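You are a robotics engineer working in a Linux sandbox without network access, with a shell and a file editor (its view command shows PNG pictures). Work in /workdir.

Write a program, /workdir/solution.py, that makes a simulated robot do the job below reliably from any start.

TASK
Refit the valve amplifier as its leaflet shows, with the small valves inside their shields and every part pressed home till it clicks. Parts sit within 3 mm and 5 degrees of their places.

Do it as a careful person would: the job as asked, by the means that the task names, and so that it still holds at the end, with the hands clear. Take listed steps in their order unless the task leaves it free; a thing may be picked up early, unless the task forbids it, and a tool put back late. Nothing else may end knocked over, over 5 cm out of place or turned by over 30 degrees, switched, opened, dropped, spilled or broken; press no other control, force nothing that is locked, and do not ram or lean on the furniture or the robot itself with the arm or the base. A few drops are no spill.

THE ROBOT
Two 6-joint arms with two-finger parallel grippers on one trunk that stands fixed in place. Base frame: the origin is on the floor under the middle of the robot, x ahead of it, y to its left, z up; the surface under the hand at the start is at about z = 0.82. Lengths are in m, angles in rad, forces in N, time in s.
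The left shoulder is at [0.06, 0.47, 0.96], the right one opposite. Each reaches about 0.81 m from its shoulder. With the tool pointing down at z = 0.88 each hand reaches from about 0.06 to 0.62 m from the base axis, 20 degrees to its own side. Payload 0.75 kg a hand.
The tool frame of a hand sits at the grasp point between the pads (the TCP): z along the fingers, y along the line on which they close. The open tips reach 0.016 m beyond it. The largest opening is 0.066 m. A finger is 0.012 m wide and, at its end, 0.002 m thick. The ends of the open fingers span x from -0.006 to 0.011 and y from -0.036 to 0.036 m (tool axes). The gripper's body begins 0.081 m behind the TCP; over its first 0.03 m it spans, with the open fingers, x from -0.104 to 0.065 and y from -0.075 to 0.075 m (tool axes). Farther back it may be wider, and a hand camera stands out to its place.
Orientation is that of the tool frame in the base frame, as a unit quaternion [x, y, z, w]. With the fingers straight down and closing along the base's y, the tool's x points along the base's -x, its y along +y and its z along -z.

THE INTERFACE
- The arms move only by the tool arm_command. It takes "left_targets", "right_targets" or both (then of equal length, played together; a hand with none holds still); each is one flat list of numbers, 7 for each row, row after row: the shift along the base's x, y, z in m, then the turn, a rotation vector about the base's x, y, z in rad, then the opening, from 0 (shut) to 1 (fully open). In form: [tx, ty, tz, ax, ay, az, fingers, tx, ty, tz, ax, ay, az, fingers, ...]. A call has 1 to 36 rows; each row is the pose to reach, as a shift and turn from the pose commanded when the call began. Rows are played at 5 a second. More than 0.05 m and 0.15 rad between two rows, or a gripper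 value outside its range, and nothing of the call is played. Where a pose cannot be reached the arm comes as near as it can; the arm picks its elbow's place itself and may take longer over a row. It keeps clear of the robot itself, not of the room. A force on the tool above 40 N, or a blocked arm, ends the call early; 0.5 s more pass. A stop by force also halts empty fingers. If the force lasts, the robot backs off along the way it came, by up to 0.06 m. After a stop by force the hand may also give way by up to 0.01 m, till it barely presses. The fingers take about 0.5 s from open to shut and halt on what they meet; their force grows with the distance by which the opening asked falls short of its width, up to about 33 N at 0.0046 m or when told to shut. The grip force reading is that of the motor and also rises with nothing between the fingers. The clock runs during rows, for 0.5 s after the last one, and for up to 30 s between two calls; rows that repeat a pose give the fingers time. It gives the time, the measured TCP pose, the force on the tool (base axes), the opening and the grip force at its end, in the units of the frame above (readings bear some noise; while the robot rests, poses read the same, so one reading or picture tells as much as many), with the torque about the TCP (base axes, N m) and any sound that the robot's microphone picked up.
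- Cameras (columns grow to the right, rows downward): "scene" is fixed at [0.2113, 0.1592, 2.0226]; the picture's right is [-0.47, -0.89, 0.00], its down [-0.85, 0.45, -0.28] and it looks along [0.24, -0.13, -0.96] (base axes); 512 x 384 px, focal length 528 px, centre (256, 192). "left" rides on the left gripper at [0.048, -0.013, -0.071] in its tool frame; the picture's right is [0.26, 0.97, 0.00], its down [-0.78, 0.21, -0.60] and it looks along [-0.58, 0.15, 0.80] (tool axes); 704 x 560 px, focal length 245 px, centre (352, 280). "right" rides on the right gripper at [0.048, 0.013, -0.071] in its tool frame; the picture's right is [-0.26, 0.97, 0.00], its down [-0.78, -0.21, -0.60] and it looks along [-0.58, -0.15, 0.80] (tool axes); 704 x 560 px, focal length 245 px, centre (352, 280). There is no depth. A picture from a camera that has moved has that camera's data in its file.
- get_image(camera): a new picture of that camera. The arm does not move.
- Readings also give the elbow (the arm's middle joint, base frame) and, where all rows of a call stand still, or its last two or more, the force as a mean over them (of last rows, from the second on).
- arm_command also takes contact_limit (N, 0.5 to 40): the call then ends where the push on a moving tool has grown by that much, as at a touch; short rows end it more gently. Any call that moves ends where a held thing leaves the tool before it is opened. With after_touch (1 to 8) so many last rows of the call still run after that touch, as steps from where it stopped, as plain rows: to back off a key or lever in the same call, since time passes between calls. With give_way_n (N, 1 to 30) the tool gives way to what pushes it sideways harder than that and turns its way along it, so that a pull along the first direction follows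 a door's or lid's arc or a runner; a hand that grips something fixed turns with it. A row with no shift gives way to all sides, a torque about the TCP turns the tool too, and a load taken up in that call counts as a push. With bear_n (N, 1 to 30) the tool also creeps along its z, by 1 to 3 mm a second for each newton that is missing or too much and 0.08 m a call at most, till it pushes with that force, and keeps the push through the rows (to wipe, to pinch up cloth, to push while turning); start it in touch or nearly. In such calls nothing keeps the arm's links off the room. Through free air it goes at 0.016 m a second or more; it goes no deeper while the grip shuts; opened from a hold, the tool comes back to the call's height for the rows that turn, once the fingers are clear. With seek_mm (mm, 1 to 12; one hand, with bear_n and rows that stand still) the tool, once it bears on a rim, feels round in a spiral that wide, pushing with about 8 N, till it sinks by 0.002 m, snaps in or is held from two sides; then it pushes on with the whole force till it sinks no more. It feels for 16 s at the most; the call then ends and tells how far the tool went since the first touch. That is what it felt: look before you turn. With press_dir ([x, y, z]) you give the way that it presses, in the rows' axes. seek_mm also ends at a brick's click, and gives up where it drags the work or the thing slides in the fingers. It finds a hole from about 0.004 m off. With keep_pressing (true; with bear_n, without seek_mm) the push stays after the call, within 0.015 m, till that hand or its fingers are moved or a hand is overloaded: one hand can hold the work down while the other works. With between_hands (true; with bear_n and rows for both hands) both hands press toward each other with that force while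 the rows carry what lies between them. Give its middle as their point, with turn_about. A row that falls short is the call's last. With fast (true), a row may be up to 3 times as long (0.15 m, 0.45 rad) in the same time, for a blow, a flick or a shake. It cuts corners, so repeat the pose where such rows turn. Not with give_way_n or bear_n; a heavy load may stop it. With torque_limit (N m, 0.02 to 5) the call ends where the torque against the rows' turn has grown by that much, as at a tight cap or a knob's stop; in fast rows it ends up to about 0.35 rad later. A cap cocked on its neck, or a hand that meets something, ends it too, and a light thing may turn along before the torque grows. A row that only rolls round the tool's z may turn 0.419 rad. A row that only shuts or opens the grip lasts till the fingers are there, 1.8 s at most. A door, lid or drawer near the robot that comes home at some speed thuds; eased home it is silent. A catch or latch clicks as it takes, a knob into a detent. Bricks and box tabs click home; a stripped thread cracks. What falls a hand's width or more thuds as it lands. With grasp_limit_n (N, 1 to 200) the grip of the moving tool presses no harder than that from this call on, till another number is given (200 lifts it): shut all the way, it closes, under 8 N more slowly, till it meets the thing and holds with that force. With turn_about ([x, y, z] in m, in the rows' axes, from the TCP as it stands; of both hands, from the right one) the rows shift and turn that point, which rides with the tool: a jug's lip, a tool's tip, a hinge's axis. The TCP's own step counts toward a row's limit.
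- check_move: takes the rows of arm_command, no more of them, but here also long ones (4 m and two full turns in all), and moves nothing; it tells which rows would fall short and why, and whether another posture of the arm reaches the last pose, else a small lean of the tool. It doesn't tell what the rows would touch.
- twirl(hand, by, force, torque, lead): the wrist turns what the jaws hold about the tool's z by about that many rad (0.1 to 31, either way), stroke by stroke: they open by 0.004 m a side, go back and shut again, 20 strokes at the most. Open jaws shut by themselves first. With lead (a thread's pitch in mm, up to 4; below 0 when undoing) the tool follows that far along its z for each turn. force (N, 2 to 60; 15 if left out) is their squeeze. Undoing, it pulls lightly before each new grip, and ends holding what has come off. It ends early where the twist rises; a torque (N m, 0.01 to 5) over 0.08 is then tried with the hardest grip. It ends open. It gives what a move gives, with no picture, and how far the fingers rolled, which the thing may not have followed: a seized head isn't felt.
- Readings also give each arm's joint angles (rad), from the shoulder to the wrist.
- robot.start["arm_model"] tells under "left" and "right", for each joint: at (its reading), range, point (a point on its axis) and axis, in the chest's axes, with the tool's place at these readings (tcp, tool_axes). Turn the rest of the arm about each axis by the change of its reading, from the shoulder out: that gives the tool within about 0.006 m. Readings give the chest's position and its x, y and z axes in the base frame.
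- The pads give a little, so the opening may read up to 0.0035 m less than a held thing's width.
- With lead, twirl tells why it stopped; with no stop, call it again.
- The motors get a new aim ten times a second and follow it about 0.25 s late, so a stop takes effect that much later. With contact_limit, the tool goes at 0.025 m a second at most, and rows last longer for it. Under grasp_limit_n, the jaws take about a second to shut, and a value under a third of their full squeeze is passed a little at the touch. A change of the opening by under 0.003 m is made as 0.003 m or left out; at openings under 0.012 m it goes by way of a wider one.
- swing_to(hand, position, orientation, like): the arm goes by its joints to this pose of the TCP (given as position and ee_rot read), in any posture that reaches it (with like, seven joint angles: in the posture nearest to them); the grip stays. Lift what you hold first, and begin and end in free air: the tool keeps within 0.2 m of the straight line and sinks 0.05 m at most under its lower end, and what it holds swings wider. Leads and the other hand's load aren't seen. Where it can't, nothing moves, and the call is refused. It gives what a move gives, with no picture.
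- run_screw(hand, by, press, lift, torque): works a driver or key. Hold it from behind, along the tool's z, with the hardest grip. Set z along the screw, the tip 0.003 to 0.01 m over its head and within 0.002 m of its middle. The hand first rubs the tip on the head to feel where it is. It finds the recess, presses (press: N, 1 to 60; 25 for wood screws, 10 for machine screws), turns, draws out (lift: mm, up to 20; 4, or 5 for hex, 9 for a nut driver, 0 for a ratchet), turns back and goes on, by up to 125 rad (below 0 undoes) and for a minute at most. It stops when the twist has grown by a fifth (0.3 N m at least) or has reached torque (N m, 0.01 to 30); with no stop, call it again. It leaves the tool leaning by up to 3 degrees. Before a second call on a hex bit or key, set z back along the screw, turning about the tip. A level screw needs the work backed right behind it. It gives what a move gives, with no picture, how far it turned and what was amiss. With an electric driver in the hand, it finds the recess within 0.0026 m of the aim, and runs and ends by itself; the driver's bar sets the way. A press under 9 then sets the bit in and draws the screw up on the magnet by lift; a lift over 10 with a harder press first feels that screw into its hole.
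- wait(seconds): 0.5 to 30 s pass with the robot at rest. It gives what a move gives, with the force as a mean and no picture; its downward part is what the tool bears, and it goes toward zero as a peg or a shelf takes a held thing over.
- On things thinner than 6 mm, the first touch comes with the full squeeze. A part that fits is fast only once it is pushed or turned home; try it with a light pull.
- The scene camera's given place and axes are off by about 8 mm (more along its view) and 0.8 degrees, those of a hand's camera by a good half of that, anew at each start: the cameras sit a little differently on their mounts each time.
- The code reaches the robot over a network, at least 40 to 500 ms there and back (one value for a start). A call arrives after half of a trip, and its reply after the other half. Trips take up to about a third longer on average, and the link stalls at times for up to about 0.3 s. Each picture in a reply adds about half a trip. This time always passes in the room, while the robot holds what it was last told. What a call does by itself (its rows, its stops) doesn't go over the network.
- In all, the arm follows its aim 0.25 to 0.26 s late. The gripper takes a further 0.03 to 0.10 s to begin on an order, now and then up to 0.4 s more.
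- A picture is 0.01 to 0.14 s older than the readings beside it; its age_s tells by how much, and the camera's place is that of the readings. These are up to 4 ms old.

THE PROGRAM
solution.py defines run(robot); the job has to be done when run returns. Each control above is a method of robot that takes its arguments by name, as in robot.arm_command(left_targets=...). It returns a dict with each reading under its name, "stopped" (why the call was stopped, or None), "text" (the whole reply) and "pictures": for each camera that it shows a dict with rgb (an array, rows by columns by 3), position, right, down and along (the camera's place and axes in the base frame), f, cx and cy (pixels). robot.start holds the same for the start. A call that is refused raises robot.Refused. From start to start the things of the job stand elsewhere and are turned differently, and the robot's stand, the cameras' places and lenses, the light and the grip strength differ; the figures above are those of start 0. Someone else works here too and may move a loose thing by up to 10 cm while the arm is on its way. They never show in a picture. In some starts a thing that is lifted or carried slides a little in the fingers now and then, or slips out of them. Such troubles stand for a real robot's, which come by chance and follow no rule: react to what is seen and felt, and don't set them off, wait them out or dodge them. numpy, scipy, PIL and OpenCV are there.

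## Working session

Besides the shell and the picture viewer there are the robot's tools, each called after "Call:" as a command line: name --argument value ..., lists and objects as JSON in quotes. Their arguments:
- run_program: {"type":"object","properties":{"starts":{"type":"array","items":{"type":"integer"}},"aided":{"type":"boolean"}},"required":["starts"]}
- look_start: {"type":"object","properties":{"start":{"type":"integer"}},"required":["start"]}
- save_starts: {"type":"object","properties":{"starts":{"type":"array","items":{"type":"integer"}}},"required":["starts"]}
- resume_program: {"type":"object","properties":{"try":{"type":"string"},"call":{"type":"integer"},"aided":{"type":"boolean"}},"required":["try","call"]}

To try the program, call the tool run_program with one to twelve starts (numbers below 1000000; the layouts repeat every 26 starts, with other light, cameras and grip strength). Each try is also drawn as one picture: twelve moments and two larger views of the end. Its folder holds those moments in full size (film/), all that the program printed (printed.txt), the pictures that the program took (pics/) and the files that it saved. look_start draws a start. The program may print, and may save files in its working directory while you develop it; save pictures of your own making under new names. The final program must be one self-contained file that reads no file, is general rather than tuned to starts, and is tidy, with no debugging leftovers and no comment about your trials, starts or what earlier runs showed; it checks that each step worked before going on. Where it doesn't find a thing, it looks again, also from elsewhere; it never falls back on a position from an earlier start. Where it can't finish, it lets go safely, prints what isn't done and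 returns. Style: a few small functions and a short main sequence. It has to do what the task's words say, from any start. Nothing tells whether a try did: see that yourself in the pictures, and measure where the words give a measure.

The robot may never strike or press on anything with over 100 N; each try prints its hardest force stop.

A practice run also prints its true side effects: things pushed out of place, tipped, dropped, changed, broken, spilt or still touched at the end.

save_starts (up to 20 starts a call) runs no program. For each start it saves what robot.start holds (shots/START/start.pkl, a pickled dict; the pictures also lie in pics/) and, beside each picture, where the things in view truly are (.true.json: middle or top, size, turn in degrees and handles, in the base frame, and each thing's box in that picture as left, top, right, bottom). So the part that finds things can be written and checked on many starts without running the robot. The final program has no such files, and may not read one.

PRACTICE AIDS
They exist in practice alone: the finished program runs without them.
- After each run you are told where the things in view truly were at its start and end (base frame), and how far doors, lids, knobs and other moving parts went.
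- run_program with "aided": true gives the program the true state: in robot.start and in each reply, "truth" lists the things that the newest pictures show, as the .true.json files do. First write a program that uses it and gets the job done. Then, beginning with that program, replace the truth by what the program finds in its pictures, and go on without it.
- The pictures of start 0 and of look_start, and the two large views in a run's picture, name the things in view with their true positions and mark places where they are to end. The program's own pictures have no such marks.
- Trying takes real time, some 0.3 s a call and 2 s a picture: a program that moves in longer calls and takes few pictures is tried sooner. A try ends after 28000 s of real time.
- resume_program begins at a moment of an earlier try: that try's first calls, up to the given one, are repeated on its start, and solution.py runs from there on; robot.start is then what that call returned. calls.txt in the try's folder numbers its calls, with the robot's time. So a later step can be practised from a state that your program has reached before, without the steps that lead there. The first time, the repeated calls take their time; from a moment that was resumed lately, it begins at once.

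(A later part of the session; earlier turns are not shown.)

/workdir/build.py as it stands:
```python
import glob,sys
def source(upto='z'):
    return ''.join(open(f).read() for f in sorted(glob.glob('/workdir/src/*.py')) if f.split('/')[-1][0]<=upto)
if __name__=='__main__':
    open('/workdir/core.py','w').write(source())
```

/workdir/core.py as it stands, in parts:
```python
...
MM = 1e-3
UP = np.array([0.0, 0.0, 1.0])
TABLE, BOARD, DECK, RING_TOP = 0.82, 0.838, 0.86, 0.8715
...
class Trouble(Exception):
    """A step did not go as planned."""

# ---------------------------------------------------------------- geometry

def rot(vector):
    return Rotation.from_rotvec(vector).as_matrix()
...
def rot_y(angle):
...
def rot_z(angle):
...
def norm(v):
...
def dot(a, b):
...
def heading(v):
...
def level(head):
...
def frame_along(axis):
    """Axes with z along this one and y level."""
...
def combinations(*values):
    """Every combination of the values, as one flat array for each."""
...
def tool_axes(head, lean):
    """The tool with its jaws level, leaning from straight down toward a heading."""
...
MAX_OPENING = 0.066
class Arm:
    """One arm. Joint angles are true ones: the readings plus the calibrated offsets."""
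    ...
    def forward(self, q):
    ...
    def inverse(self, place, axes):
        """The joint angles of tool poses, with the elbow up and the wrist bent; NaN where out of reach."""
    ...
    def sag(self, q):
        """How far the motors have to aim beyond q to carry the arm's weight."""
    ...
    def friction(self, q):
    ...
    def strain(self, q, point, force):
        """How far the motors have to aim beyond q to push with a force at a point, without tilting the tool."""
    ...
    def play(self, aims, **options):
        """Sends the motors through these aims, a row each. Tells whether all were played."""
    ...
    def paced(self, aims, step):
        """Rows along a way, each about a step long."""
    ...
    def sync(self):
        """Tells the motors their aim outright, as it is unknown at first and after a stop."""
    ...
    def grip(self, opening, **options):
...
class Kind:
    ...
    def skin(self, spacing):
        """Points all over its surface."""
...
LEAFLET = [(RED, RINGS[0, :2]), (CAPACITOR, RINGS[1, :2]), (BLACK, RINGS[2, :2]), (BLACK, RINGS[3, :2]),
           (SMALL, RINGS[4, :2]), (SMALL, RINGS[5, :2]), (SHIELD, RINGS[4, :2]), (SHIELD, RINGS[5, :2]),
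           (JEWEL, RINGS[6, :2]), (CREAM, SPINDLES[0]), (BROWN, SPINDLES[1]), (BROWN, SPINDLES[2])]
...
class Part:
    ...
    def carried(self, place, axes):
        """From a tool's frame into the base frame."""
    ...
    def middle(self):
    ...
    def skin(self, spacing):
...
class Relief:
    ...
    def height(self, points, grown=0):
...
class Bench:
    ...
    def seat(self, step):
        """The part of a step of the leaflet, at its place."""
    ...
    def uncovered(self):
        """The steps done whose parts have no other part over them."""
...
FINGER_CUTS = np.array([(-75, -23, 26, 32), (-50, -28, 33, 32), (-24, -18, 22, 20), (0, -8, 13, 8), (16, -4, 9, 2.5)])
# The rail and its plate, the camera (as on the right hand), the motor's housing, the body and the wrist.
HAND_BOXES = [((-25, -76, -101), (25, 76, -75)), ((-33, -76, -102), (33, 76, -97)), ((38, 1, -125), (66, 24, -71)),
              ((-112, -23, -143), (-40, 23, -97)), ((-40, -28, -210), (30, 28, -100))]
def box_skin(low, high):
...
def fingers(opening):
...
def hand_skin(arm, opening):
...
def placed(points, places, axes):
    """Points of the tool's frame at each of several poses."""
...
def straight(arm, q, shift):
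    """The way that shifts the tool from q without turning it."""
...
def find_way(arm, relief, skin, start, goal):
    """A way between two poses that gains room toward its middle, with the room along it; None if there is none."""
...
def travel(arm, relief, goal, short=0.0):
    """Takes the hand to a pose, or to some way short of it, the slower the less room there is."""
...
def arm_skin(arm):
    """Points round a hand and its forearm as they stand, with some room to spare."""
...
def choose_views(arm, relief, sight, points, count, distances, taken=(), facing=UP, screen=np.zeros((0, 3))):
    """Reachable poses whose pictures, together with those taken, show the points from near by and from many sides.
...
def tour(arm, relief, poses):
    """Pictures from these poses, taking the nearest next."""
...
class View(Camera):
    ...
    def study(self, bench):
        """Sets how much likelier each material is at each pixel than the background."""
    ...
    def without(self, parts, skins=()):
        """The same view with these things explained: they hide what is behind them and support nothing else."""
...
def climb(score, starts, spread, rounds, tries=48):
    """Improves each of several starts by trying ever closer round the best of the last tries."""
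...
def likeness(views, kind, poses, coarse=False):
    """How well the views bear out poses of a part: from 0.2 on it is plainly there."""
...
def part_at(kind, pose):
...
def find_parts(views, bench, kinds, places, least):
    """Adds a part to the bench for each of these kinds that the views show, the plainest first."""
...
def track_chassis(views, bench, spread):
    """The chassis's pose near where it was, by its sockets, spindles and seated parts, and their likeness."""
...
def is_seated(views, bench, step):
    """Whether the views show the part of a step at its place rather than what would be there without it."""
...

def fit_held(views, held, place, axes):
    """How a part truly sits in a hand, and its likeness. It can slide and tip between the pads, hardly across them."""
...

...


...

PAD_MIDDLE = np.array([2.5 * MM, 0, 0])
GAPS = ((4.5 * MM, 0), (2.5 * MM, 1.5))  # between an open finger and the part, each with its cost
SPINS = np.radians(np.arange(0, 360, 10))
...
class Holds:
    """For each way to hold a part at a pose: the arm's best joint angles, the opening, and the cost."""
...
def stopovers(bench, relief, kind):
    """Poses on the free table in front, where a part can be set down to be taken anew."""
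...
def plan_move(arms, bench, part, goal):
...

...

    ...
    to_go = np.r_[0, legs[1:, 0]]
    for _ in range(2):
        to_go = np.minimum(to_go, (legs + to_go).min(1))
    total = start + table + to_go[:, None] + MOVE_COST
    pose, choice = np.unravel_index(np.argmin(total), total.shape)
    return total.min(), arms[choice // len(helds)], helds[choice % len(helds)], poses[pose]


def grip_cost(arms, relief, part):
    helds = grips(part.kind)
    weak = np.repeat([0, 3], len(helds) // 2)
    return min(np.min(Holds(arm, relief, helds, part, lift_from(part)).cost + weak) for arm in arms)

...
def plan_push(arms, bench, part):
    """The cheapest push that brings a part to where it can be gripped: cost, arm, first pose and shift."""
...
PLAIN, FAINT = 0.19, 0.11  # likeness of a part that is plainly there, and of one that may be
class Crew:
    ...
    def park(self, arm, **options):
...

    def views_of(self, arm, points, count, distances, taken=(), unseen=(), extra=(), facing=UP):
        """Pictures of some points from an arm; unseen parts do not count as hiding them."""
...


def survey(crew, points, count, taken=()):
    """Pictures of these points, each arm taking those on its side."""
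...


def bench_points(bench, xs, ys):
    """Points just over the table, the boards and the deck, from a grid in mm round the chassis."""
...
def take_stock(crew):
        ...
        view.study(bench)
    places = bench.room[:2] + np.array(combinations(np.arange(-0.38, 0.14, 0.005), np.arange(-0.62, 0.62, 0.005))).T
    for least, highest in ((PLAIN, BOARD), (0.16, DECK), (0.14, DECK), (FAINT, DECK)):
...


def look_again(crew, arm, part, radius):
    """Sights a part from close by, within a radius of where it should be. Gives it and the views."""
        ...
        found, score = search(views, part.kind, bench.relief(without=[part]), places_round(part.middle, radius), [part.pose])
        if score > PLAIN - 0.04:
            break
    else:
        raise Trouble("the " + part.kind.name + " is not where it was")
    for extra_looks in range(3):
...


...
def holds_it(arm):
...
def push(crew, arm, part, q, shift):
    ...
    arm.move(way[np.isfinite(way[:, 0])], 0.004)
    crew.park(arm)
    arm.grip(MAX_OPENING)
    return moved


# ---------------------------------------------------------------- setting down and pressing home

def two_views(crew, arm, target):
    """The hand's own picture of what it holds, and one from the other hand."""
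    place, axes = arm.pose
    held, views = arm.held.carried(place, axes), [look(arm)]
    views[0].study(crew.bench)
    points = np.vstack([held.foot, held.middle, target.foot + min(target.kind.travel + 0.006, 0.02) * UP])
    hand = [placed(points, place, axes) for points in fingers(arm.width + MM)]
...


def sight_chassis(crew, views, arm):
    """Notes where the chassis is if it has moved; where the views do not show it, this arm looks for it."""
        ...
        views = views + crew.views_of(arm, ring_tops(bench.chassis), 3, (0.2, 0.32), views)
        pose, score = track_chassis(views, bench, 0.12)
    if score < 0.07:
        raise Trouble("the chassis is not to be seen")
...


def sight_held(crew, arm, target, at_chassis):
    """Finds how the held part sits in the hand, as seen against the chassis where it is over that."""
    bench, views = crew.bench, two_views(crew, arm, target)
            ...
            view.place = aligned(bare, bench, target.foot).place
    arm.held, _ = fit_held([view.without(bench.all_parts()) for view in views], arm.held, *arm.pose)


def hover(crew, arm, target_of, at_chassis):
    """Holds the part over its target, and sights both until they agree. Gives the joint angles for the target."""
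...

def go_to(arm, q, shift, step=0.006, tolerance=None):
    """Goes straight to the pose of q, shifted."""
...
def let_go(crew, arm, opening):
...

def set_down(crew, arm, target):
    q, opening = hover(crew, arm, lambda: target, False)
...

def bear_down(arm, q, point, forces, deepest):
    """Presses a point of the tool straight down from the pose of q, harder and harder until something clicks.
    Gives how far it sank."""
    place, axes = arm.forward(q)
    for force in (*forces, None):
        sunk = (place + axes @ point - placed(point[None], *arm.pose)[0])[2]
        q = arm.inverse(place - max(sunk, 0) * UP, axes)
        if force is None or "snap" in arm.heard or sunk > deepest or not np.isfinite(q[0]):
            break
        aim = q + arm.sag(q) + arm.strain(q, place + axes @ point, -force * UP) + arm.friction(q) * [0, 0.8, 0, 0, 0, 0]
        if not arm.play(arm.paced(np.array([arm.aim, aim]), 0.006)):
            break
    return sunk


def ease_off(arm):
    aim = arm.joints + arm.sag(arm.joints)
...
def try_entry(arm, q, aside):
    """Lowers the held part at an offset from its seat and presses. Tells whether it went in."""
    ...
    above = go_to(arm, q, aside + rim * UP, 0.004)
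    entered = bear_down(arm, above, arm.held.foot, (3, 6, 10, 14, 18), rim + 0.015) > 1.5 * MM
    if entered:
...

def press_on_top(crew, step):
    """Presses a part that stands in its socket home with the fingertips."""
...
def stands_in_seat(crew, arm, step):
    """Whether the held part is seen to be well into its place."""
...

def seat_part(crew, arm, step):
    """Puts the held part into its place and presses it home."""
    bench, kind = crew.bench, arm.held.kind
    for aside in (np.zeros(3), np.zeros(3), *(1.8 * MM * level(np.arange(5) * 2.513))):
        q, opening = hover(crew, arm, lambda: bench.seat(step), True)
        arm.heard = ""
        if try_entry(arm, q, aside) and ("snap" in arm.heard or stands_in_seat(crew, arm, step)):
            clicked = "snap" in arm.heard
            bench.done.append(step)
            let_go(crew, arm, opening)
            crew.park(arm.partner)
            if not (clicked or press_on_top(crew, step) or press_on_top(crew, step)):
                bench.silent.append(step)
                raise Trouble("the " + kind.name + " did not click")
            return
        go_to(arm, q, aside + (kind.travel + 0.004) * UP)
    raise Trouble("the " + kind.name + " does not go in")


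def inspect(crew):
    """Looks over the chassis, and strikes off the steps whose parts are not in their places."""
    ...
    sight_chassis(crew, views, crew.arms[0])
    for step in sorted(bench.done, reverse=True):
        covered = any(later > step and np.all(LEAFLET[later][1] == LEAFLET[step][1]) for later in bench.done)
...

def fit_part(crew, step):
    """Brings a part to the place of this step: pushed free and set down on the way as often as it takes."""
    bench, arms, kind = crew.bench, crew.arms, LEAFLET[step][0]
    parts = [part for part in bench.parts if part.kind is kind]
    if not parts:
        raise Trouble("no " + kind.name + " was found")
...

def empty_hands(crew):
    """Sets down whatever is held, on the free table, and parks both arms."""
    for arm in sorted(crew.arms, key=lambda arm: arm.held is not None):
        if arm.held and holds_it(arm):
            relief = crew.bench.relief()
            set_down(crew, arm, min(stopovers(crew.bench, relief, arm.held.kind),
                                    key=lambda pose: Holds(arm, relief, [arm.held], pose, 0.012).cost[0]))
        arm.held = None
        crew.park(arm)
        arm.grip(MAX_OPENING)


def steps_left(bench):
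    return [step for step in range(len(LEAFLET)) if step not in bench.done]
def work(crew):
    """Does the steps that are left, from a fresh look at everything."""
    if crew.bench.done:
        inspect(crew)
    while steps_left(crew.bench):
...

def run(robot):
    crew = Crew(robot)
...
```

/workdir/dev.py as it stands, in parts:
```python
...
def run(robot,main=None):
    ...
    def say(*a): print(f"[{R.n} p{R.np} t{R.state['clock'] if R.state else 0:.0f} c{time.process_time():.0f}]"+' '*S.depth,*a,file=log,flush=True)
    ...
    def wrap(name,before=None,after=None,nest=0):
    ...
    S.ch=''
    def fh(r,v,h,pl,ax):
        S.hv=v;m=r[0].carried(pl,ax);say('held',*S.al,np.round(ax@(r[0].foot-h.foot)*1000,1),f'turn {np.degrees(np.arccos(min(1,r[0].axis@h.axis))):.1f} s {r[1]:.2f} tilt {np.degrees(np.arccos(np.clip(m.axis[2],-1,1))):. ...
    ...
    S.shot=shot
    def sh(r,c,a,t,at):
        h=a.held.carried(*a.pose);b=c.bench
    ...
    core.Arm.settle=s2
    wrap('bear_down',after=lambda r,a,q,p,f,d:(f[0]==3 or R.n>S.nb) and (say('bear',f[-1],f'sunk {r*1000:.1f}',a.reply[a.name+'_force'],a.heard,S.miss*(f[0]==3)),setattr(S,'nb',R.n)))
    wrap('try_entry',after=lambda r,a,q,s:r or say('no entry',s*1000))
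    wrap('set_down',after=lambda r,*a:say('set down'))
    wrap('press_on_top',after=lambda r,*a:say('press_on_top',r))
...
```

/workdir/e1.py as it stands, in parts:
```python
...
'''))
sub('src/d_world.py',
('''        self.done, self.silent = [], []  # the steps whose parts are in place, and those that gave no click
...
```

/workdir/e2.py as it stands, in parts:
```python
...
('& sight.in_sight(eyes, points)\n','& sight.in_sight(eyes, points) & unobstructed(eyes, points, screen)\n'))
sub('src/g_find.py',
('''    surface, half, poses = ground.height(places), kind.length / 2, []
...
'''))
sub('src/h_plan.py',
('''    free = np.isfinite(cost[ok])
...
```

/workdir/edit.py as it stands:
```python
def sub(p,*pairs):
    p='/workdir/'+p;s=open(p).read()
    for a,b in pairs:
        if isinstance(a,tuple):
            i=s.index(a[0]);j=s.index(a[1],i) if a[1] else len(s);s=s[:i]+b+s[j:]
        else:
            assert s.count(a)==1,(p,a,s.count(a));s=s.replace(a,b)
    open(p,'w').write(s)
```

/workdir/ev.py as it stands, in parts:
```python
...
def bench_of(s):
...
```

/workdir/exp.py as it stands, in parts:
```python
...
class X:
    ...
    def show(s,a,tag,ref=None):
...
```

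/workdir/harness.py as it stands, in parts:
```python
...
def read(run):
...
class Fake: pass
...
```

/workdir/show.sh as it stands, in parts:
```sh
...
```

```bash
cd /workdir && cat > e3.py <<'E'
from edit import sub
sub('src/g_find.py',
(('def fit_held(',None),
'''def fit_held(views, held, place, axes, jostled):
    """How a part truly sits in a hand, and its likeness. It slides between the pads, hardly across them,
    and it turns between them only when jostled."""
    pads = PAD_MIDDLE + held.kind.depth * UP

    def slipped(slips):
        turns = rot_y(slips[:, 3])
        return pads + turns @ (held.middle - pads) + slips[:, :3], dot(turns, (held.axis + slips[:, 4:] * [0, 1, 0])[:, None])

    def score(slips, coarse=False):
        middles, turned = slipped(slips)
        unlikely = 0.012 * np.log1p(norm(slips[:, [0, 2]] / 0.002) ** 2) + 0.01 * norm(slips[:, [1, 4]] / [0.0015, 0.02]) ** 2
        unlikely += np.minimum((0.008 if jostled else 0.025) * np.log1p((slips[:, 3] / 0.025) ** 2), 0.12)
        return likeness(views, held.kind, np.c_[place + middles @ axes.T, turned @ axes.T], coarse) - unlikely

    along, turn = combinations([-0.008, 0, 0.008], np.arange(-3, 3.1, 0.3) if jostled else [-0.25, 0, 0.25])
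    slips, spreads = np.c_[along[:, None] * held.axis, turn, 0 * turn], np.array([0.003, 0.0007, 0.003, 0.08, 0.01])
    slips = np.vstack([0 * spreads, climb(functools.partial(score, coarse=True), slips, spreads, 4)])
    slips = climb(score, slips[np.argsort(-score(slips))[:10]], 0.45 * spreads, 6)
    best = slips[[np.argmax(score(slips))]]
    return part_at(held.kind, np.hstack(slipped(best * [1, 1, 1, 1, 0]))[0]), score(best)[0]
'''))
sub('src/h_plan.py',('PAD_MIDDLE = np.array([2.5 * MM, 0, 0])\n',''))
sub('src/d_world.py',("# The rail and its plate","PAD_MIDDLE = np.array([2.5 * MM, 0, 0])\n# The rail and its plate"))
sub('src/i_act.py',
(('    def views_of(','def survey('),
'''    def views_of(self, arm, points, count, distances, taken=(), unseen=(), extra=(), **options):
        """Pictures of some points from an arm; unseen parts do not count as hiding them."""
        relief, sight = self.relief(arm, extra=extra), self.bench.relief(without=unseen)
        views = tour(arm, relief, choose_views(arm, relief, sight, points, count, distances, taken, **options))
        for view in views:
            view.study(self.bench)
        return views


'''),
(('    places = bench.room[:2] + np.array(combinations(np.arange(-0.38','def look_again('),
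'''    places = bench.room[:2] + np.array(combinations(np.arange(-0.31, 0.14, 0.005), np.arange(-0.6, 0.6, 0.005))).T
    for least, highest in ((PLAIN, BOARD), (0.17, DECK), (0.14, DECK), (FAINT, DECK)):
        missing = [kind for step, (kind, _) in enumerate(LEAFLET) if step not in bench.done]
        for part in bench.parts:
            missing.remove(part.kind)
        guesses = find_parts(views, bench, missing, places[bench.relief().height(places) < highest + MM], least)
        if not guesses or least == FAINT:
            return
        views += survey(crew, np.array([guess.middle for guess, _ in guesses.values()]), 3, views)
        views += survey(crew, bench_points(bench, np.arange(-280, 131, 40), np.arange(-560, 561, 40)), 4, views)
        for miss in bench.misses[-3:] * (least < 0.17):
            places = places[norm(places - miss[:2]) > 0.04]


'''),
('''    for _ in range(2):
        views += [view.without(others) for view in
''','''    for least in (0.16, 0.13):
        views += [view.without(others) for view in
'''),
('''        if score > PLAIN - 0.04:
            break
    else:
''','''        if score > least:
            break
    else:
        bench.misses.append(part.middle)
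'''),
(('    points = np.vstack([held.foot, held.middle','def sight_chassis('),
'''    rim = held.foot + (held.kind.radius * level(np.arange(4) * np.pi / 2)) @ frame_along(held.axis).T
    points = np.vstack([rim, held.foot, held.middle, target.foot + min(target.kind.travel + 0.006, 0.02) * UP])
    hand = [placed(points, place, axes) for points in fingers(arm.width + MM)]
    hand += [placed(MM * box_skin(*box) * [1, arm.side, 1], place, axes) for box in HAND_BOXES]
    others = crew.views_of(arm.partner, points, 1, (0.15, 0.3), views, screen=np.vstack(hand))
    crew.park(arm.partner)
    return views + [view.without([], hand) for view in others]


'''),
('''        pose, score = track_chassis(views, bench, 0.12)
''','''        crew.park(arm)
        pose, score = track_chassis(views, bench, 0.12)
'''),
('def sight_held(crew, arm, target, at_chassis):','def sight_held(crew, arm, target, at_chassis, jostled):'),
('arm.held, *arm.pose)\n','arm.held, *arm.pose, jostled)\n'),
('def hover(crew, arm, target_of, at_chassis):','def hover(crew, arm, target_of, at_chassis, jostled):'),
('sight_held(crew, arm, target, at_chassis)\n','sight_held(crew, arm, target, at_chassis, jostled)\n'),
(('def set_down(','def bear_down('),
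'''def set_down(crew, arm, target, jostled=False):
    q, opening = hover(crew, arm, lambda: target, False, jostled)
    go_to(arm, q, 0.004 * UP, tolerance=1.5 * MM)
    go_to(arm, q, -0.0015 * UP, 0.003)
    crew.bench.parts.append(target)
    let_go(crew, arm, opening)
    return target


def put_away(crew, arm):
    """Lays what is held on the free table; just as it is held, where it cannot be laid flat."""
    relief = crew.bench.relief()
    poses = stopovers(crew.bench, relief, arm.held.kind)
    pose = min(poses, key=lambda pose: Holds(arm, relief, [arm.held], pose, 0.012).cost[0])
    try:
        set_down(crew, arm, pose, True)
    except Trouble:
        if arm.held:
            axes = tool_axes(heading(pose.middle - arm.shoulder), 0.3)
            lowest = np.min(np.vstack([*fingers(arm.width), arm.held.skin(2 * MM)]) @ axes[2])
            travel(arm, crew.relief(arm), arm.inverse(np.r_[pose.middle[:2], TABLE + 0.003 - lowest], axes))
            let_go(crew, arm, arm.width + 0.01)


'''),
(('def bear_down(','def ease_off('),
'''def bear_down(arm, q, point, forces, deepest):
    """Presses a point of the tool straight down from the pose of q, harder and harder until something clicks.
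    Gives how far it had sunk at first and after each force."""
    (place, axes), sunk = arm.forward(q), []
    for force in (*forces, None):
        sunk.append((place + axes @ point - placed(point[None], *arm.pose)[0])[2])
        q = arm.inverse(place - max(sunk[-1], 0) * UP, axes)
        if force is None or "snap" in arm.heard or sunk[-1] > deepest or not np.isfinite(q[0]):
            break
        aim = q + arm.sag(q) + arm.strain(q, place + axes @ point, -force * UP) + arm.friction(q) * [0, 0.8, 0, 0, 0, 0]
        if not arm.play(arm.paced(np.array([arm.aim, aim]), 0.006)):
            break
    return sunk


'''),
(('    entered = bear_down(arm, above','def press_on_top('),
'''    sunk = bear_down(arm, above, arm.held.foot, (3, 6, 10, 14)[:3 if rim > 0.01 else 4], rim + 0.015)
    entered = sunk[-1] > 0.6 * rim or sunk[-1] - sunk[:3][-1] > 1.3 * MM
    if entered:
        drift = (arm.held.carried(*arm.pose).foot - arm.held.carried(*arm.forward(above)).foot) * [1, 1, 0]
        above = straight(arm, above, drift.clip(-0.003, 0.003))[-1]
        bear_down(arm, above, arm.held.foot, (14, 18, 22, 26, 30)[len(sunk) - 4:], rim + 0.015)
    ease_off(arm)
    return entered or "snap" in arm.heard


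'''),
(('def seat_part(','def inspect('),
'''def seat_part(crew, arm, step):
    """Puts the held part into its place, feeling round for it if need be, and presses it home."""
    bench, kind = crew.bench, arm.held.kind
    for attempt, offset in enumerate(OFFSETS):
        q, opening = hover(crew, arm, lambda: bench.seat(step), True, attempt > 0)
        aside, arm.heard = rot_z(heading(arm.forward(q)[1][:, 1]) - np.pi / 2) @ offset, ""
        if try_entry(arm, q, aside) and ("snap" in arm.heard or stands_in_seat(crew, arm, step)):
            bench.done.append(step)
            bench.silent.discard(step)
            let_go(crew, arm, opening)
            if not ("snap" in arm.heard or press_on_top(crew, step) or press_on_top(crew, step)):
                bench.silent.add(step)
                raise Trouble("the " + kind.name + " did not click")
            return
        go_to(arm, q, aside + (kind.travel + 0.004) * UP)
    raise Trouble("the " + kind.name + " does not go in")


'''),
('''# ---------------------------------------------------------------- setting down and pressing home
''','''# ---------------------------------------------------------------- setting down and pressing home

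# Where to try a part beside its seat: along the fingers' heading, and across it.
OFFSETS = 2.2 * MM * np.array([(0, 0, 0), (0, 0, 0), (-1, 0, 0), (1, 0, 0), (0, 1, 0), (0, -1, 0), (-2, 0, 0), (2, 0, 0)])

'''),
(('    for step in sorted(bench.done, reverse=True):','\n\n# -------'),
'''    for _ in range(2):
        gone = [step for step in bench.uncovered() if not is_seated(views, bench, step)]
        bench.done = [step for step in bench.done if step not in gone]
        if not gone:
            break
    if any(arm.popped for arm in crew.arms):
        for arm in crew.arms:
            arm.popped = False
        for step in bench.uncovered():
            press_on_top(crew, step)
'''),
(('def empty_hands(','def steps_left('),
'''def empty_hands(crew):
    """Lays down whatever is held, and parks both arms."""
    for arm in sorted(crew.arms, key=lambda arm: (arm.held is not None, -arm.pose[0][2])):
        if arm.held and holds_it(arm):
            put_away(crew, arm)
        arm.held = None
        crew.park(arm)
        arm.sync()
        arm.grip(MAX_OPENING)


'''),
('''            fit_part(crew, step)
        inspect(crew)
''','''            fit_part(crew, step)
            if any(arm.popped for arm in crew.arms):
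                raise Trouble("a part came off")
        inspect(crew)
'''),
(('def run(robot)',None),
'''def attempt(robot, times, action, *arguments):
    """Tries an action till it goes through, so many times at most. Gives its result, or None."""
    for _ in range(times):
        try:
            return action(*arguments)
        except (Trouble, robot.Refused) as trouble:
            print("Trouble:", trouble)


def run(robot):
    crew = attempt(robot, 2, Crew, robot)
    if crew is None:
        return print("Nothing is done.")
    attempt(robot, 12, work, crew)
    attempt(robot, 3, empty_hands, crew)
    for step, (kind, _) in enumerate(LEAFLET):
        if step not in crew.bench.done:
            print("Not done: the", kind.name, "is not in its place.")
        elif step in crew.bench.silent:
            print("Not sure: the", kind.name, "is in its place but gave no click.")
'''),
('''    """Does the steps that are left, from a fresh look at everything."""
''','''    """Does the steps that are left, from a fresh look at everything."""
    empty_hands(crew)
'''))
sub('dev.py',
('def fh(r,v,h,pl,ax):','def fh(r,v,h,pl,ax,j):'),('def sh(r,c,a,t,at):','def sh(r,c,a,t,at,j):'),
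("f'sunk {r*1000:.1f}'","f'sunk {np.round(np.array(r)*1000,1)}'"),
("    wrap('set_down',","    wrap('put_away',lambda *a:say('put_away'),nest=1)\n    wrap('set_down',"))
E
python e3.py && python build.py && python -c "import core"; python -m pyflakes core.py 2>&1 | head
```

```text
python3.13: No module named pyflakes
```

```bash
cd /workdir && python - <<'E'
from edit import sub
sub('src/i_act.py',('(14, 18, 22, 26, 30)[len(sunk) - 4:]','(15, 19, 23, 27, 31)'))
E
python build.py && cat > t3.py <<'E'
from ev import *
L=read('018_start6')
s=[e for e in L if e['kind']=='state' and e['n']<=450][-1];b=bench_of(s);p=part(s['part'])
e=[e for e in L if e['n']==450 and 'r' in e][0];r=Fake();r.start=e['r']['state']
arms=[Arm(r,n) for n in ('left','right')]
for a in arms: a.offsets,a.mount=s['arms'][a.name][:2]
p=min(b.parts,key=lambda o:norm(o.pose-p.pose))
t=time.time();print(grip_cost(arms,b.relief(without=[p]),p));c,a,q,sh=plan_push(arms,b,p);print(c,sh,time.time()-t)
P=placed(np.vstack(fingers(0)),*a.forward(q));sk=p.skin(2*MM);d=norm(P[:,None]-sk);i=np.unravel_index(d.argmin(),d.shape)
print(a.forward(q)[1][:,2],d.min(),P[i[0]]-p.middle)
t=time.time();w,room=find_way(a,b.relief(skins=[arm_skin(arms[0])]),hand_skin(a,0),a.rest,q);print(len(w),room[-12:]*1000,time.time()-t)
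print(arms[0].rest,arms[1].rest)
E
python t3.py; cat solution.py
```

```text
inf
2.2955191343033543 [-0.03  0.    0.  ] 2.1296210289001465
[ 0.07  0.29 -0.96] 0.0031443467790101104 [ 0.02 -0.   -0.  ]
63 [20.   20.   20.   20.   20.   20.   17.23 10.02  4.    2.    2.    2.  ] 0.07312679290771484
[-0.18 -0.44  1.87  0.02  1.61 -0.18] [-0.18 -0.44  1.87  0.02  1.61 -0.18]
import sys; sys.path.insert(0,'/workdir')
from dev import run
```

Call:
run_program --starts '[78,39,51,79,31,37]' --aided true

```text
start 78: the program ran to its end; ended at 1299 s after 583 calls; force stops 0; side effects: none; picture: runs/019_start78/film.png
truly, at the start (base frame, m): red-based valve middle [0.566, 0.352, 0.878], turned -82.0 degrees; blue capacitor middle [0.576, 0.28, 0.861], turned -82.0 degrees; black-based valve middle [0.586, 0.209, 0.872], turned -82.0 degrees; black-based valve middle [0.529, 0.201, 0.872], turned -82.0 degrees; small valve middle [0.508, 0.344, 0.858], turned -82.0 degrees; small valve middle [0.519, 0.272, 0.858], turned -82.0 degrees; valve shield middle [0.582, -0.323, 0.852], turned 79.0 degrees; valve shield middle [0.528, -0.414, 0.852], turned 26.0 degrees; red pilot jewel middle [0.481, -0.371, 0.829], turned -123.0 degrees; cream knob middle [0.557, -0.252, 0.847], turned -113.0 degrees; brown knob middle [0.684, -0.256, 0.829], turned 67.0 degrees; brown knob middle [0.545, -0.37, 0.847], turned 157.0 degrees; postal scale power switch middle [0.524, 0.645, 0.851], turned to -10.0 degrees (shut -10.0, open 10.0); amplifier chassis middle [0.58, -0.005, 0.864], turned -90.0 degrees; postal scale tare button middle [0.525, 0.48, 0.849], slid to -0.0 (shut 0.0, open 0.003); knob board middle [0.56, -0.329, 0.829], turned -99.0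 degrees
truly, at the end (base frame, m): red-based valve middle [0.628, 0.02, 0.914], turned -32.0 degrees; blue capacitor middle [0.627, -0.047, 0.897], turned 20.0 degrees; black-based valve middle [0.572, -0.097, 0.907], turned -2.0 degrees; black-based valve middle [0.572, -0.027, 0.907], turned -52.0 degrees; small valve middle [0.572, 0.103, 0.893], turned -113.0 degrees; valve shield middle [0.572, 0.103, 0.895], turned 178.0 degrees; valve shield middle [0.572, 0.043, 0.895], turned -155.0 degrees; red pilot jewel middle [0.522, 0.103, 0.882], turned 83.0 degrees; cream knob middle [0.523, 0.043, 0.874], turned -63.0 degrees; brown knob middle [0.522, -0.097, 0.874], turned -90.0 degrees; brown knob middle [0.522, -0.027, 0.874], turned 176.0 degrees; postal scale tare button middle [0.525, 0.48, 0.849], slid to -0.0 (shut 0.0, open 0.003); postal scale power switch middle [0.524, 0.645, 0.851], turned to -10.0 degrees (shut -10.0, open 10.0); padded envelope middle [0.35, -0.81, 0.827], turned -88.0 degrees; knob board middle [0.56, -0.329, 0.829], turned -99.0 degrees; valve board middle [0.547, 0.276, 0.829], turned -82.0 degrees
truly, parts that move: postal scale power switch turns from -10 (shut) to 10 (open) degrees: -10 at the start, -10 to -10 on the way, -10 at the end; postal scale tare button slides from 0 (shut) to 3 (open) mm: -0 at the start, -0 to -0 on the way, -0 at the end; barcode scanner power switch turns from -10 (shut) to 10 (open) degrees: -10 at the start, -10 to -10 on the way, -10 at the end; impulse sealer timer dial turns from 0 (shut) to 120 (open) degrees: 0 at the start, 0 to 0 on the way, 0 at the end; impulse sealer arm turns from -48 (shut) to 0 (open) degrees: -48 at the start, -48 to -48 on the way, -48 at the end
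calls 583 pics 135 cpu 108 real 1602 MB 401

start 39: the program ran to its end; ended at 2033 s after 913 calls; force stops 0; side effects: none; picture: runs/019_start39/film.png
truly, at the start (base frame, m): red-based valve middle [0.566, 0.262, 0.878], turned -92.0 degrees; blue capacitor middle [0.563, 0.19, 0.861], turned -92.0 degrees; black-based valve middle [0.56, 0.118, 0.872], turned -92.0 degrees; black-based valve middle [0.502, 0.121, 0.872], turned -92.0 degrees; small valve middle [0.508, 0.265, 0.858], turned -92.0 degrees; small valve middle [0.505, 0.193, 0.858], turned -92.0 degrees; valve shield middle [0.638, -0.297, 0.852], turned 125.0 degrees; valve shield middle [0.628, -0.408, 0.852], turned -173.0 degrees; red pilot jewel middle [0.636, -0.456, 0.846], turned -86.0 degrees; cream knob middle [0.505, -0.276, 0.829], turned 168.0 degrees; brown knob middle [0.554, -0.427, 0.847], turned 135.0 degrees; brown knob middle [0.603, -0.54, 0.829], turned 111.0 degrees; postal scale power switch middle [0.525, 0.545, 0.851], turned to -10.0 degrees (shut -10.0, open 10.0); postal scale tare button middle [0.525, 0.38, 0.849], slid to -0.0 (shut 0.0, open 0.003); amplifier chassis middle [0.58, -0.105, 0.864], turned -90.0 degrees; postal scale middle [0.65, 0.46, 0.843], turned -90.0 degrees
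truly, at the end (base frame, m): red-based valve middle [0.628, -0.078, 0.914], turned 72.0 degrees; blue capacitor middle [0.627, -0.147, 0.897], turned 50.0 degrees; black-based valve middle [0.572, -0.197, 0.907], turned -65.0 degrees; black-based valve middle [0.572, -0.127, 0.907], turned -83.0 degrees; small valve middle [0.572, 0.003, 0.893], turned -133.0 degrees; valve shield middle [0.572, 0.003, 0.895], turned -155.0 degrees; valve shield middle [0.572, -0.057, 0.895], turned 159.0 degrees; red pilot jewel middle [0.522, 0.003, 0.882], turned -66.0 degrees; cream knob middle [0.523, -0.057, 0.874], turned -124.0 degrees; brown knob middle [0.522, -0.127, 0.874], turned 135.0 degrees; brown knob middle [0.522, -0.197, 0.874], turned -87.0 degrees; postal scale power switch middle [0.525, 0.545, 0.851], turned to -10.0 degrees (shut -10.0, open 10.0); postal scale tare button middle [0.525, 0.38, 0.849], slid to -0.0 (shut 0.0, open 0.003); knob board middle [0.601, -0.386, 0.829], turned -87.0 degrees; postal scale middle [0.65, 0.46, 0.843], turned -90.0 degrees
truly, parts that move: postal scale power switch turns from -10 (shut) to 10 (open) degrees: -10 at the start, -10 to -10 on the way, -10 at the end; postal scale tare button slides from 0 (shut) to 3 (open) mm: -0 at the start, -0 to -0 on the way, -0 at the end; barcode scanner power switch turns from -10 (shut) to 10 (open) degrees: -10 at the start, -10 to -10 on the way, -10 at the end; impulse sealer timer dial turns from 0 (shut) to 120 (open) degrees: 0 at the start, 0 to 0 on the way, 0 at the end; tape gun tape roll turns from 0 (shut) to 360 (open) degrees: 0 at the start, 0 to 0 on the way, 0 at the end; impulse sealer arm turns from -48 (shut) to 0 (open) degrees: -48 at the start, -48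 to -48 on the way, -48 at the end
Trouble: there is no free way for the right hand
Trouble: the chassis is not to be seen
calls 913 pics 240 cpu 209 real 2422 MB 424

start 51: the program ran to its end; ended at 1402 s after 577 calls; force stops 0; side effects: none; picture: runs/019_start51/film.png
truly, at the start (base frame, m): red-based valve middle [0.566, 0.229, 0.878], turned -90.0 degrees; blue capacitor middle [0.566, 0.157, 0.861], turned -90.0 degrees; black-based valve middle [0.566, 0.085, 0.872], turned -90.0 degrees; black-based valve middle [0.508, 0.085, 0.872], turned -90.0 degrees; small valve middle [0.541, 0.29, 0.83], turned 173.0 degrees; small valve middle [0.508, 0.157, 0.858], turned -90.0 degrees; valve shield middle [0.556, -0.263, 0.834], turned 89.0 degrees; valve shield middle [0.636, -0.385, 0.87], turned -90.0 degrees; red pilot jewel middle [0.636, -0.457, 0.846], turned -90.0 degrees; cream knob middle [0.571, -0.336, 0.847], turned -150.0 degrees; brown knob middle [0.573, -0.395, 0.847], turned 136.0 degrees; brown knob middle [0.577, -0.478, 0.847], turned -5.0 degrees; postal scale power switch middle [0.524, 0.545, 0.851], turned to -10.0 degrees (shut -10.0, open 10.0); amplifier chassis middle [0.58, -0.105, 0.864], turned -90.0 degrees; knob board middle [0.607, -0.385, 0.829], turned -90.0 degrees; postal scale tare button middle [0.525, 0.38, 0.849], slid to -0.0 (shut 0.0, open 0.003)
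truly, at the end (base frame, m): red-based valve middle [0.628, -0.081, 0.914], turned -100.0 degrees; blue capacitor middle [0.627, -0.146, 0.897], turned 78.0 degrees; black-based valve middle [0.572, -0.197, 0.907], turned -72.0 degrees; black-based valve middle [0.572, -0.127, 0.907], turned -110.0 degrees; small valve middle [0.572, 0.003, 0.893], turned -131.0 degrees; valve shield middle [0.572, -0.057, 0.895], turned -95.0 degrees; valve shield middle [0.572, 0.003, 0.895], turned -131.0 degrees; red pilot jewel middle [0.522, 0.003, 0.882], turned -50.0 degrees; cream knob middle [0.523, -0.057, 0.874], turned -150.0 degrees; brown knob middle [0.522, -0.127, 0.874], turned 147.0 degrees; brown knob middle [0.522, -0.197, 0.874], turned 5.0 degrees; postal scale tare button middle [0.525, 0.38, 0.849], slid to -0.0 (shut 0.0, open 0.003); knob board middle [0.607, -0.385, 0.829], turned -90.0 degrees; postal scale middle [0.65, 0.46, 0.843], turned -90.0 degrees
truly, parts that move: postal scale power switch turns from -10 (shut) to 10 (open) degrees: -10 at the start, -10 to -10 on the way, -10 at the end; postal scale tare button slides from 0 (shut) to 3 (open) mm: -0 at the start, -0 to -0 on the way, -0 at the end; barcode scanner power switch turns from -10 (shut) to 10 (open) degrees: -10 at the start, -10 to -10 on the way, -10 at the end; impulse sealer timer dial turns from 0 (shut) to 120 (open) degrees: 0 at the start, 0 to 0 on the way, 0 at the end; impulse sealer arm turns from -48 (shut) to 0 (open) degrees: -48 at the start, -48 to -48 on the way, -48 at the end
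calls 577 pics 135 cpu 96 real 1726 MB 401

start 79: the program ran to its end; ended at 1918 s after 843 calls; force stops 0; side effects: none; picture: runs/019_start79/film.png
truly, at the start (base frame, m): red-based valve middle [0.587, 0.336, 0.878], turned -97.0 degrees; blue capacitor middle [0.579, 0.264, 0.861], turned -97.0 degrees; black-based valve middle [0.571, 0.193, 0.872], turned -97.0 degrees; black-based valve middle [0.513, 0.2, 0.872], turned -97.0 degrees; small valve middle [0.53, 0.343, 0.858], turned -97.0 degrees; small valve middle [0.476, 0.276, 0.83], turned -120.0 degrees; valve shield middle [0.707, -0.204, 0.834], turned 180.0 degrees; valve shield middle [0.545, -0.162, 0.834], turned 91.0 degrees; red pilot jewel middle [0.589, -0.358, 0.846], turned -91.0 degrees; cream knob middle [0.51, -0.256, 0.847], turned -27.0 degrees; brown knob middle [0.522, -0.403, 0.832], turned 178.0 degrees; brown knob middle [0.513, -0.326, 0.847], turned -96.0 degrees; postal scale power switch middle [0.525, 0.645, 0.851], turned to -10.0 degrees (shut -10.0, open 10.0); postal scale tare button middle [0.525, 0.48, 0.849], slid to -0.0 (shut 0.0, open 0.003); amplifier chassis middle [0.58, -0.005, 0.864], turned -90.0 degrees; knob board middle [0.562, -0.286, 0.829], turned -91.0 degrees
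truly, at the end (base frame, m): red-based valve middle [0.628, 0.019, 0.914], turned -47.0 degrees; blue capacitor middle [0.627, -0.047, 0.897], turned 1.0 degrees; black-based valve middle [0.572, -0.098, 0.907], turned -116.0 degrees; black-based valve middle [0.572, -0.027, 0.907], turned -50.0 degrees; valve shield middle [0.572, 0.103, 0.895], turned 157.0 degrees; valve shield middle [0.572, 0.043, 0.895], turned 155.0 degrees; red pilot jewel middle [0.522, 0.103, 0.882], turned -161.0 degrees; cream knob middle [0.523, 0.043, 0.874], turned 32.0 degrees; brown knob middle [0.522, -0.097, 0.874], turned 161.0 degrees; brown knob middle [0.522, -0.027, 0.874], turned -146.0 degrees; postal scale tare button middle [0.525, 0.48, 0.849], slid to -0.0 (shut 0.0, open 0.003); padded envelope middle [0.35, -0.81, 0.827], turned -88.0 degrees; knob board middle [0.562, -0.286, 0.829], turned -91.0 degrees; valve board middle [0.549, 0.268, 0.829], turned -97.0 degrees; thank-you card middle [0.58, -0.71, 0.82], turned -90.0 degrees; postal scale middle [0.65, 0.56, 0.843], turned -90.0 degrees
truly, parts that move: postal scale power switch turns from -10 (shut) to 10 (open) degrees: -10 at the start, -10 to -10 on the way, -10 at the end; postal scale tare button slides from 0 (shut) to 3 (open) mm: -0 at the start, -0 to -0 on the way, -0 at the end; barcode scanner power switch turns from -10 (shut) to 10 (open) degrees: -10 at the start, -10 to -10 on the way, -10 at the end; impulse sealer arm turns from -48 (shut) to 0 (open) degrees: -48 at the start, -48 to -48 on the way, -48 at the end; impulse sealer timer dial turns from 0 (shut) to 120 (open) degrees: 0 at the start, 0 to 0 on the way, 0 at the end
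Trouble: the valve shield cannot be gripped where it is
Trouble: the valve shield cannot be gripped where it is
Trouble: there is no free way for the right hand
calls 843 pics 246 cpu 189 real 2147 MB 428

start 31: the program ran to its end; ended at 1456 s after 680 calls; force stops 0; side effects: none; picture: runs/019_start31/film.png
truly, at the start (base frame, m): red-based valve middle [0.564, 0.346, 0.878], turned -83.0 degrees; blue capacitor middle [0.573, 0.275, 0.861], turned -83.0 degrees; black-based valve middle [0.582, 0.204, 0.872], turned -83.0 degrees; black-based valve middle [0.525, 0.196, 0.872], turned -83.0 degrees; small valve middle [0.507, 0.339, 0.858], turned -83.0 degrees; small valve middle [0.516, 0.268, 0.858], turned -83.0 degrees; valve shield middle [0.529, -0.288, 0.852], turned 90.0 degrees; valve shield middle [0.582, -0.216, 0.852], turned -169.0 degrees; red pilot jewel middle [0.579, -0.365, 0.846], turned -90.0 degrees; cream knob middle [0.493, -0.161, 0.837], turned 70.0 degrees; brown knob middle [0.466, -0.285, 0.832], turned 100.0 degrees; brown knob middle [0.45, -0.376, 0.829], turned -28.0 degrees; postal scale power switch middle [0.524, 0.645, 0.851], turned to -10.0 degrees (shut -10.0, open 10.0); amplifier chassis middle [0.58, -0.005, 0.864], turned -90.0 degrees; knob board middle [0.55, -0.293, 0.829], turned -90.0 degrees
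truly, at the end (base frame, m): red-based valve middle [0.627, 0.02, 0.914], turned -23.0 degrees; blue capacitor middle [0.627, -0.047, 0.897], turned 97.0 degrees; black-based valve middle [0.572, -0.097, 0.907], turned -4.0 degrees; black-based valve middle [0.572, -0.027, 0.907], turned -143.0 degrees; small valve middle [0.572, 0.103, 0.893], turned -103.0 degrees; valve shield middle [0.572, 0.103, 0.895], turned -160.0 degrees; valve shield middle [0.572, 0.043, 0.895], turned -146.0 degrees; red pilot jewel middle [0.522, 0.103, 0.882], turned -26.0 degrees; cream knob middle [0.523, 0.043, 0.874], turned -26.0 degrees; brown knob middle [0.522, -0.027, 0.874], turned -67.0 degrees; brown knob middle [0.522, -0.097, 0.874], turned -58.0 degrees; padded envelope middle [0.35, -0.81, 0.827], turned -88.0 degrees; knob board middle [0.55, -0.293, 0.829], turned -90.0 degrees; valve board middle [0.543, 0.272, 0.829], turned -83.0 degrees; postal scale middle [0.65, 0.56, 0.843], turned -90.0 degrees; thank-you card middle [0.58, -0.71, 0.82], turned -90.0 degrees
truly, parts that move: postal scale power switch turns from -10 (shut) to 10 (open) degrees: -10 at the start, -10 to -10 on the way, -10 at the end; barcode scanner power switch turns from -10 (shut) to 10 (open) degrees: -10 at the start, -10 to -10 on the way, -10 at the end; impulse sealer arm turns from -48 (shut) to 0 (open) degrees: -48 at the start, -48 to -48 on the way, -48 at the end; postal scale tare button slides from 0 (shut) to 3 (open) mm: -0 at the start, -0 to -0 on the way, -0 at the end; impulse sealer timer dial turns from 0 (shut) to 120 (open) degrees: 0 at the start, 0 to 0 on the way, 0 at the end
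calls 680 pics 163 cpu 132 real 1805 MB 429

start 37: the program ran to its end; ended at 1528 s after 638 calls; force stops 0; side effects: none; picture: runs/019_start37/film.png
truly, at the start (base frame, m): red-based valve middle [0.595, 0.364, 0.878], turned -99.0 degrees; blue capacitor middle [0.583, 0.293, 0.861], turned -99.0 degrees; black-based valve middle [0.571, 0.222, 0.872], turned -99.0 degrees; black-based valve middle [0.514, 0.231, 0.872], turned -99.0 degrees; small valve middle [0.506, 0.41, 0.83], turned 156.0 degrees; small valve middle [0.526, 0.302, 0.858], turned -99.0 degrees; valve shield middle [0.576, -0.211, 0.87], turned -66.0 degrees; valve shield middle [0.625, -0.325, 0.852], turned -169.0 degrees; red pilot jewel middle [0.616, -0.403, 0.829], turned 98.0 degrees; cream knob middle [0.53, -0.249, 0.847], turned 151.0 degrees; brown knob middle [0.667, -0.41, 0.829], turned 80.0 degrees; brown knob middle [0.532, -0.409, 0.829], turned -105.0 degrees; padded envelope middle [0.35, -0.81, 0.827], turned -88.0 degrees; postal scale power switch middle [0.525, 0.645, 0.851], turned to -10.0 degrees (shut -10.0, open 10.0); thank-you card middle [0.58, -0.71, 0.82], turned -90.0 degrees; postal scale tare button middle [0.525, 0.48, 0.849], slid to -0.0 (shut 0.0, open 0.003)
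truly, at the end (base frame, m): red-based valve middle [0.627, 0.019, 0.914], turned -50.0 degrees; blue capacitor middle [0.627, -0.047, 0.897], turned 1.0 degrees; black-based valve middle [0.572, -0.097, 0.907], turned -129.0 degrees; black-based valve middle [0.572, -0.028, 0.907], turned 171.0 degrees; small valve middle [0.572, 0.103, 0.893], turned -100.0 degrees; valve shield middle [0.572, 0.103, 0.895], turned -17.0 degrees; valve shield middle [0.572, 0.043, 0.895], turned -158.0 degrees; red pilot jewel middle [0.522, 0.103, 0.882], turned -151.0 degrees; cream knob middle [0.523, 0.043, 0.874], turned 61.0 degrees; brown knob middle [0.522, -0.097, 0.874], turned -90.0 degrees; brown knob middle [0.522, -0.027, 0.874], turned -134.0 degrees; postal scale tare button middle [0.525, 0.48, 0.849], slid to -0.0 (shut 0.0, open 0.003); postal scale power switch middle [0.525, 0.645, 0.851], turned to -10.0 degrees (shut -10.0, open 10.0); padded envelope middle [0.35, -0.81, 0.827], turned -88.0 degrees; valve board middle [0.554, 0.298, 0.829], turned -100.0 degrees; postal scale middle [0.65, 0.56, 0.843], turned -90.0 degrees
truly, parts that move: postal scale power switch turns from -10 (shut) to 10 (open) degrees: -10 at the start, -10 to -10 on the way, -10 at the end; postal scale tare button slides from 0 (shut) to 3 (open) mm: -0 at the start, -0 to -0 on the way, -0 at the end; barcode scanner power switch turns from -10 (shut) to 10 (open) degrees: -10 at the start, -10 to -10 on the way, -10 at the end; impulse sealer timer dial turns from 0 (shut) to 120 (open) degrees: 0 at the start, 0 to 0 on the way, 0 at the end; tape gun tape roll turns from 0 (shut) to 360 (open) degrees: 0 at the start, 0 to 0 on the way, 0 at the end; impulse sealer arm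 turns from -48 (shut) to 0 (open) degrees: -48 at the start, -48 to -48 on the way, -48 at the end
calls 638 pics 151 cpu 130 real 1824 MB 401
```

```bash
cd /workdir && cat > sum.sh <<'E'
# sum.sh NNN : the unusual lines of each try of a run
for d in runs/$1_*; do r=$(basename $d); echo "== $r $(tail -1 $d/printed.txt)"; bash show.sh $r 0 99999 ${2:-170} | grep -E "TROUBLE|!!|no entry|stands_in|press_on_top|missing|plan_push|put_away|GONE|Trace|Error"; done
E
bash sum.sh 019; grep -h inspect runs/019_*/steps.txt | cut -d']' -f2 | cut -c1-150
```

```text
== 019_start31 calls 680 pics 163 cpu 132 real 1805 MB 429
76 missing [('cream knob [44.7 247.4 15.5] tilt 90 head 3', np.float64(0.15))]
100 missing [('cream knob [34. 365.9 15.5] tilt 90 head 1', np.float64(0.14))]
395 !! right short of its aim
400 stands_in_seat True
419 press_on_top True
== 019_start37 calls 638 pics 151 cpu 130 real 1824 MB 401
287 plan_push 4.1 ('left', array([-22.3 , -16.94, 0.]))
== 019_start39 calls 913 pics 240 cpu 209 real 2422 MB 424
133 no entry [0. 0. 0.]
269 TROUBLE fit_part there is no free way for the right hand
271 put_away
332 missing [('black [-189.5 -60.9 15.8] tilt 90 head 90', np.float64(0.17))]
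642 TROUBLE fit_part the chassis is not to be seen
644 put_away
713 missing [('cream knob [41.7 248.5 15.5] tilt 90 head 3', np.float64(0.14))]
766 no entry [0. 0. 0.]
817 no entry [0. 0. 0.]
== 019_start51 calls 577 pics 135 cpu 96 real 1726 MB 401
159 no entry [0. 0. 0.]
357 plan_push 4.2 ('right', array([-72.94, 3.08, 0.]))
458 no entry [0. 0. 0.]
475 no entry [0. 0. 0.]
== 019_start78 calls 583 pics 135 cpu 108 real 1602 MB 401
245 stands_in_seat True
260 press_on_top True
396 plan_push 4.2 ('right', array([10.15, 122.58, 0.]))
407 plan_push 5.2 ('right', array([-14.64, 45.71, 0.]))
== 019_start79 calls 843 pics 246 cpu 189 real 2147 MB 428
280 plan_push 3.3 ('left', array([0.03, 98. , 0.]))
332 plan_push 9.5 ('right', array([-0.02, -28. , 0.]))
398 plan_push inf None
398 TROUBLE fit_part the shield cannot be gripped where it is
461 plan_push inf None
461 TROUBLE fit_part the shield cannot be gripped where it is
523 plan_push 4.4 ('right', array([-72.99, -1.32, 0.]))
609 TROUBLE fit_part there is no free way for the right hand
611 put_away
671 missing [('jewel [-42.6 -394.9 9.5] tilt 90 head -178', np.float64(0.12))]
 inspect 1:0.15/0.1 2:0.43/0.08 3:0.2/0.06 4:0.23/0.04 7:0.24/0.07 8:0.19/0.05 9:0.23/0.01 10:0.24/-0.09 11:0.47/0.06 12:0.44/0.0
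 inspect 1:0.14/0.1 2:0.4/0.08 3:0.2/0.07 4:0.23/0.08 7:0.21/0.06 8:0.19/0.05 9:0.28/0.01 10:0.21/-0.04 11:0.43/-0.02 12:0.4/0.05
 inspect 1:0.15/0.14 2:0.44/0.07 3:0.18/0.05
 inspect 1:0.09/0.04 2:0.25/0.05 3:0.25/0.18 4:0.22/0.16 7:0.11/0.13 8:0.2/0.11 9:0.17/0.04
 inspect 1:0.14/0.12 2:0.47/0.07 3:0.2/0.07 4:0.19/0.08 7:0.22/0.05 8:0.2/0.03 9:0.29/0.05 10:0.23/-0.03 11:0.49/0.07 12:0.38/0.03
 inspect 1:0.13/0.1 2:0.36/0.07 3:0.2/0.05 4:0.17/0.06 7:0.18/0.05 8:0.15/0.04 9:0.3/0.03 10:0.23/-0.11 11:0.45/-0.0 12:0.39/0.01
 inspect 1:0.14/0.1 2:0.41/0.06 3:0.2/0.08 4:0.19/0.07 7:0.21/0.01 8:0.19/0.04 9:0.28/0.06 10:0.26/-0.06 11:0.48/0.02 12:0.41/0.05
 inspect 1:0.17/0.14 2:0.39/0.07 3:0.2/0.09 4:0.18/0.1 6:0.12/0.04 7:0.24/0.07
 inspect 1:0.13/0.12 2:0.36/0.07 3:0.19/0.11 4:0.23/0.09 6:0.12/0.05 7:0.21/0.06
 inspect 1:0.14/0.12 2:0.46/0.11 3:0.19/0.09 4:0.19/0.05 7:0.23/0.04 8:0.19/0.06
 inspect 1:0.16/0.11 2:0.42/0.08 3:0.18/0.04 4:0.22/0.06 7:0.23/0.03 8:0.22/0.04 9:0.23/-0.01 10:0.22/-0.07 11:0.39/0.04 12:0.4/0.04
```

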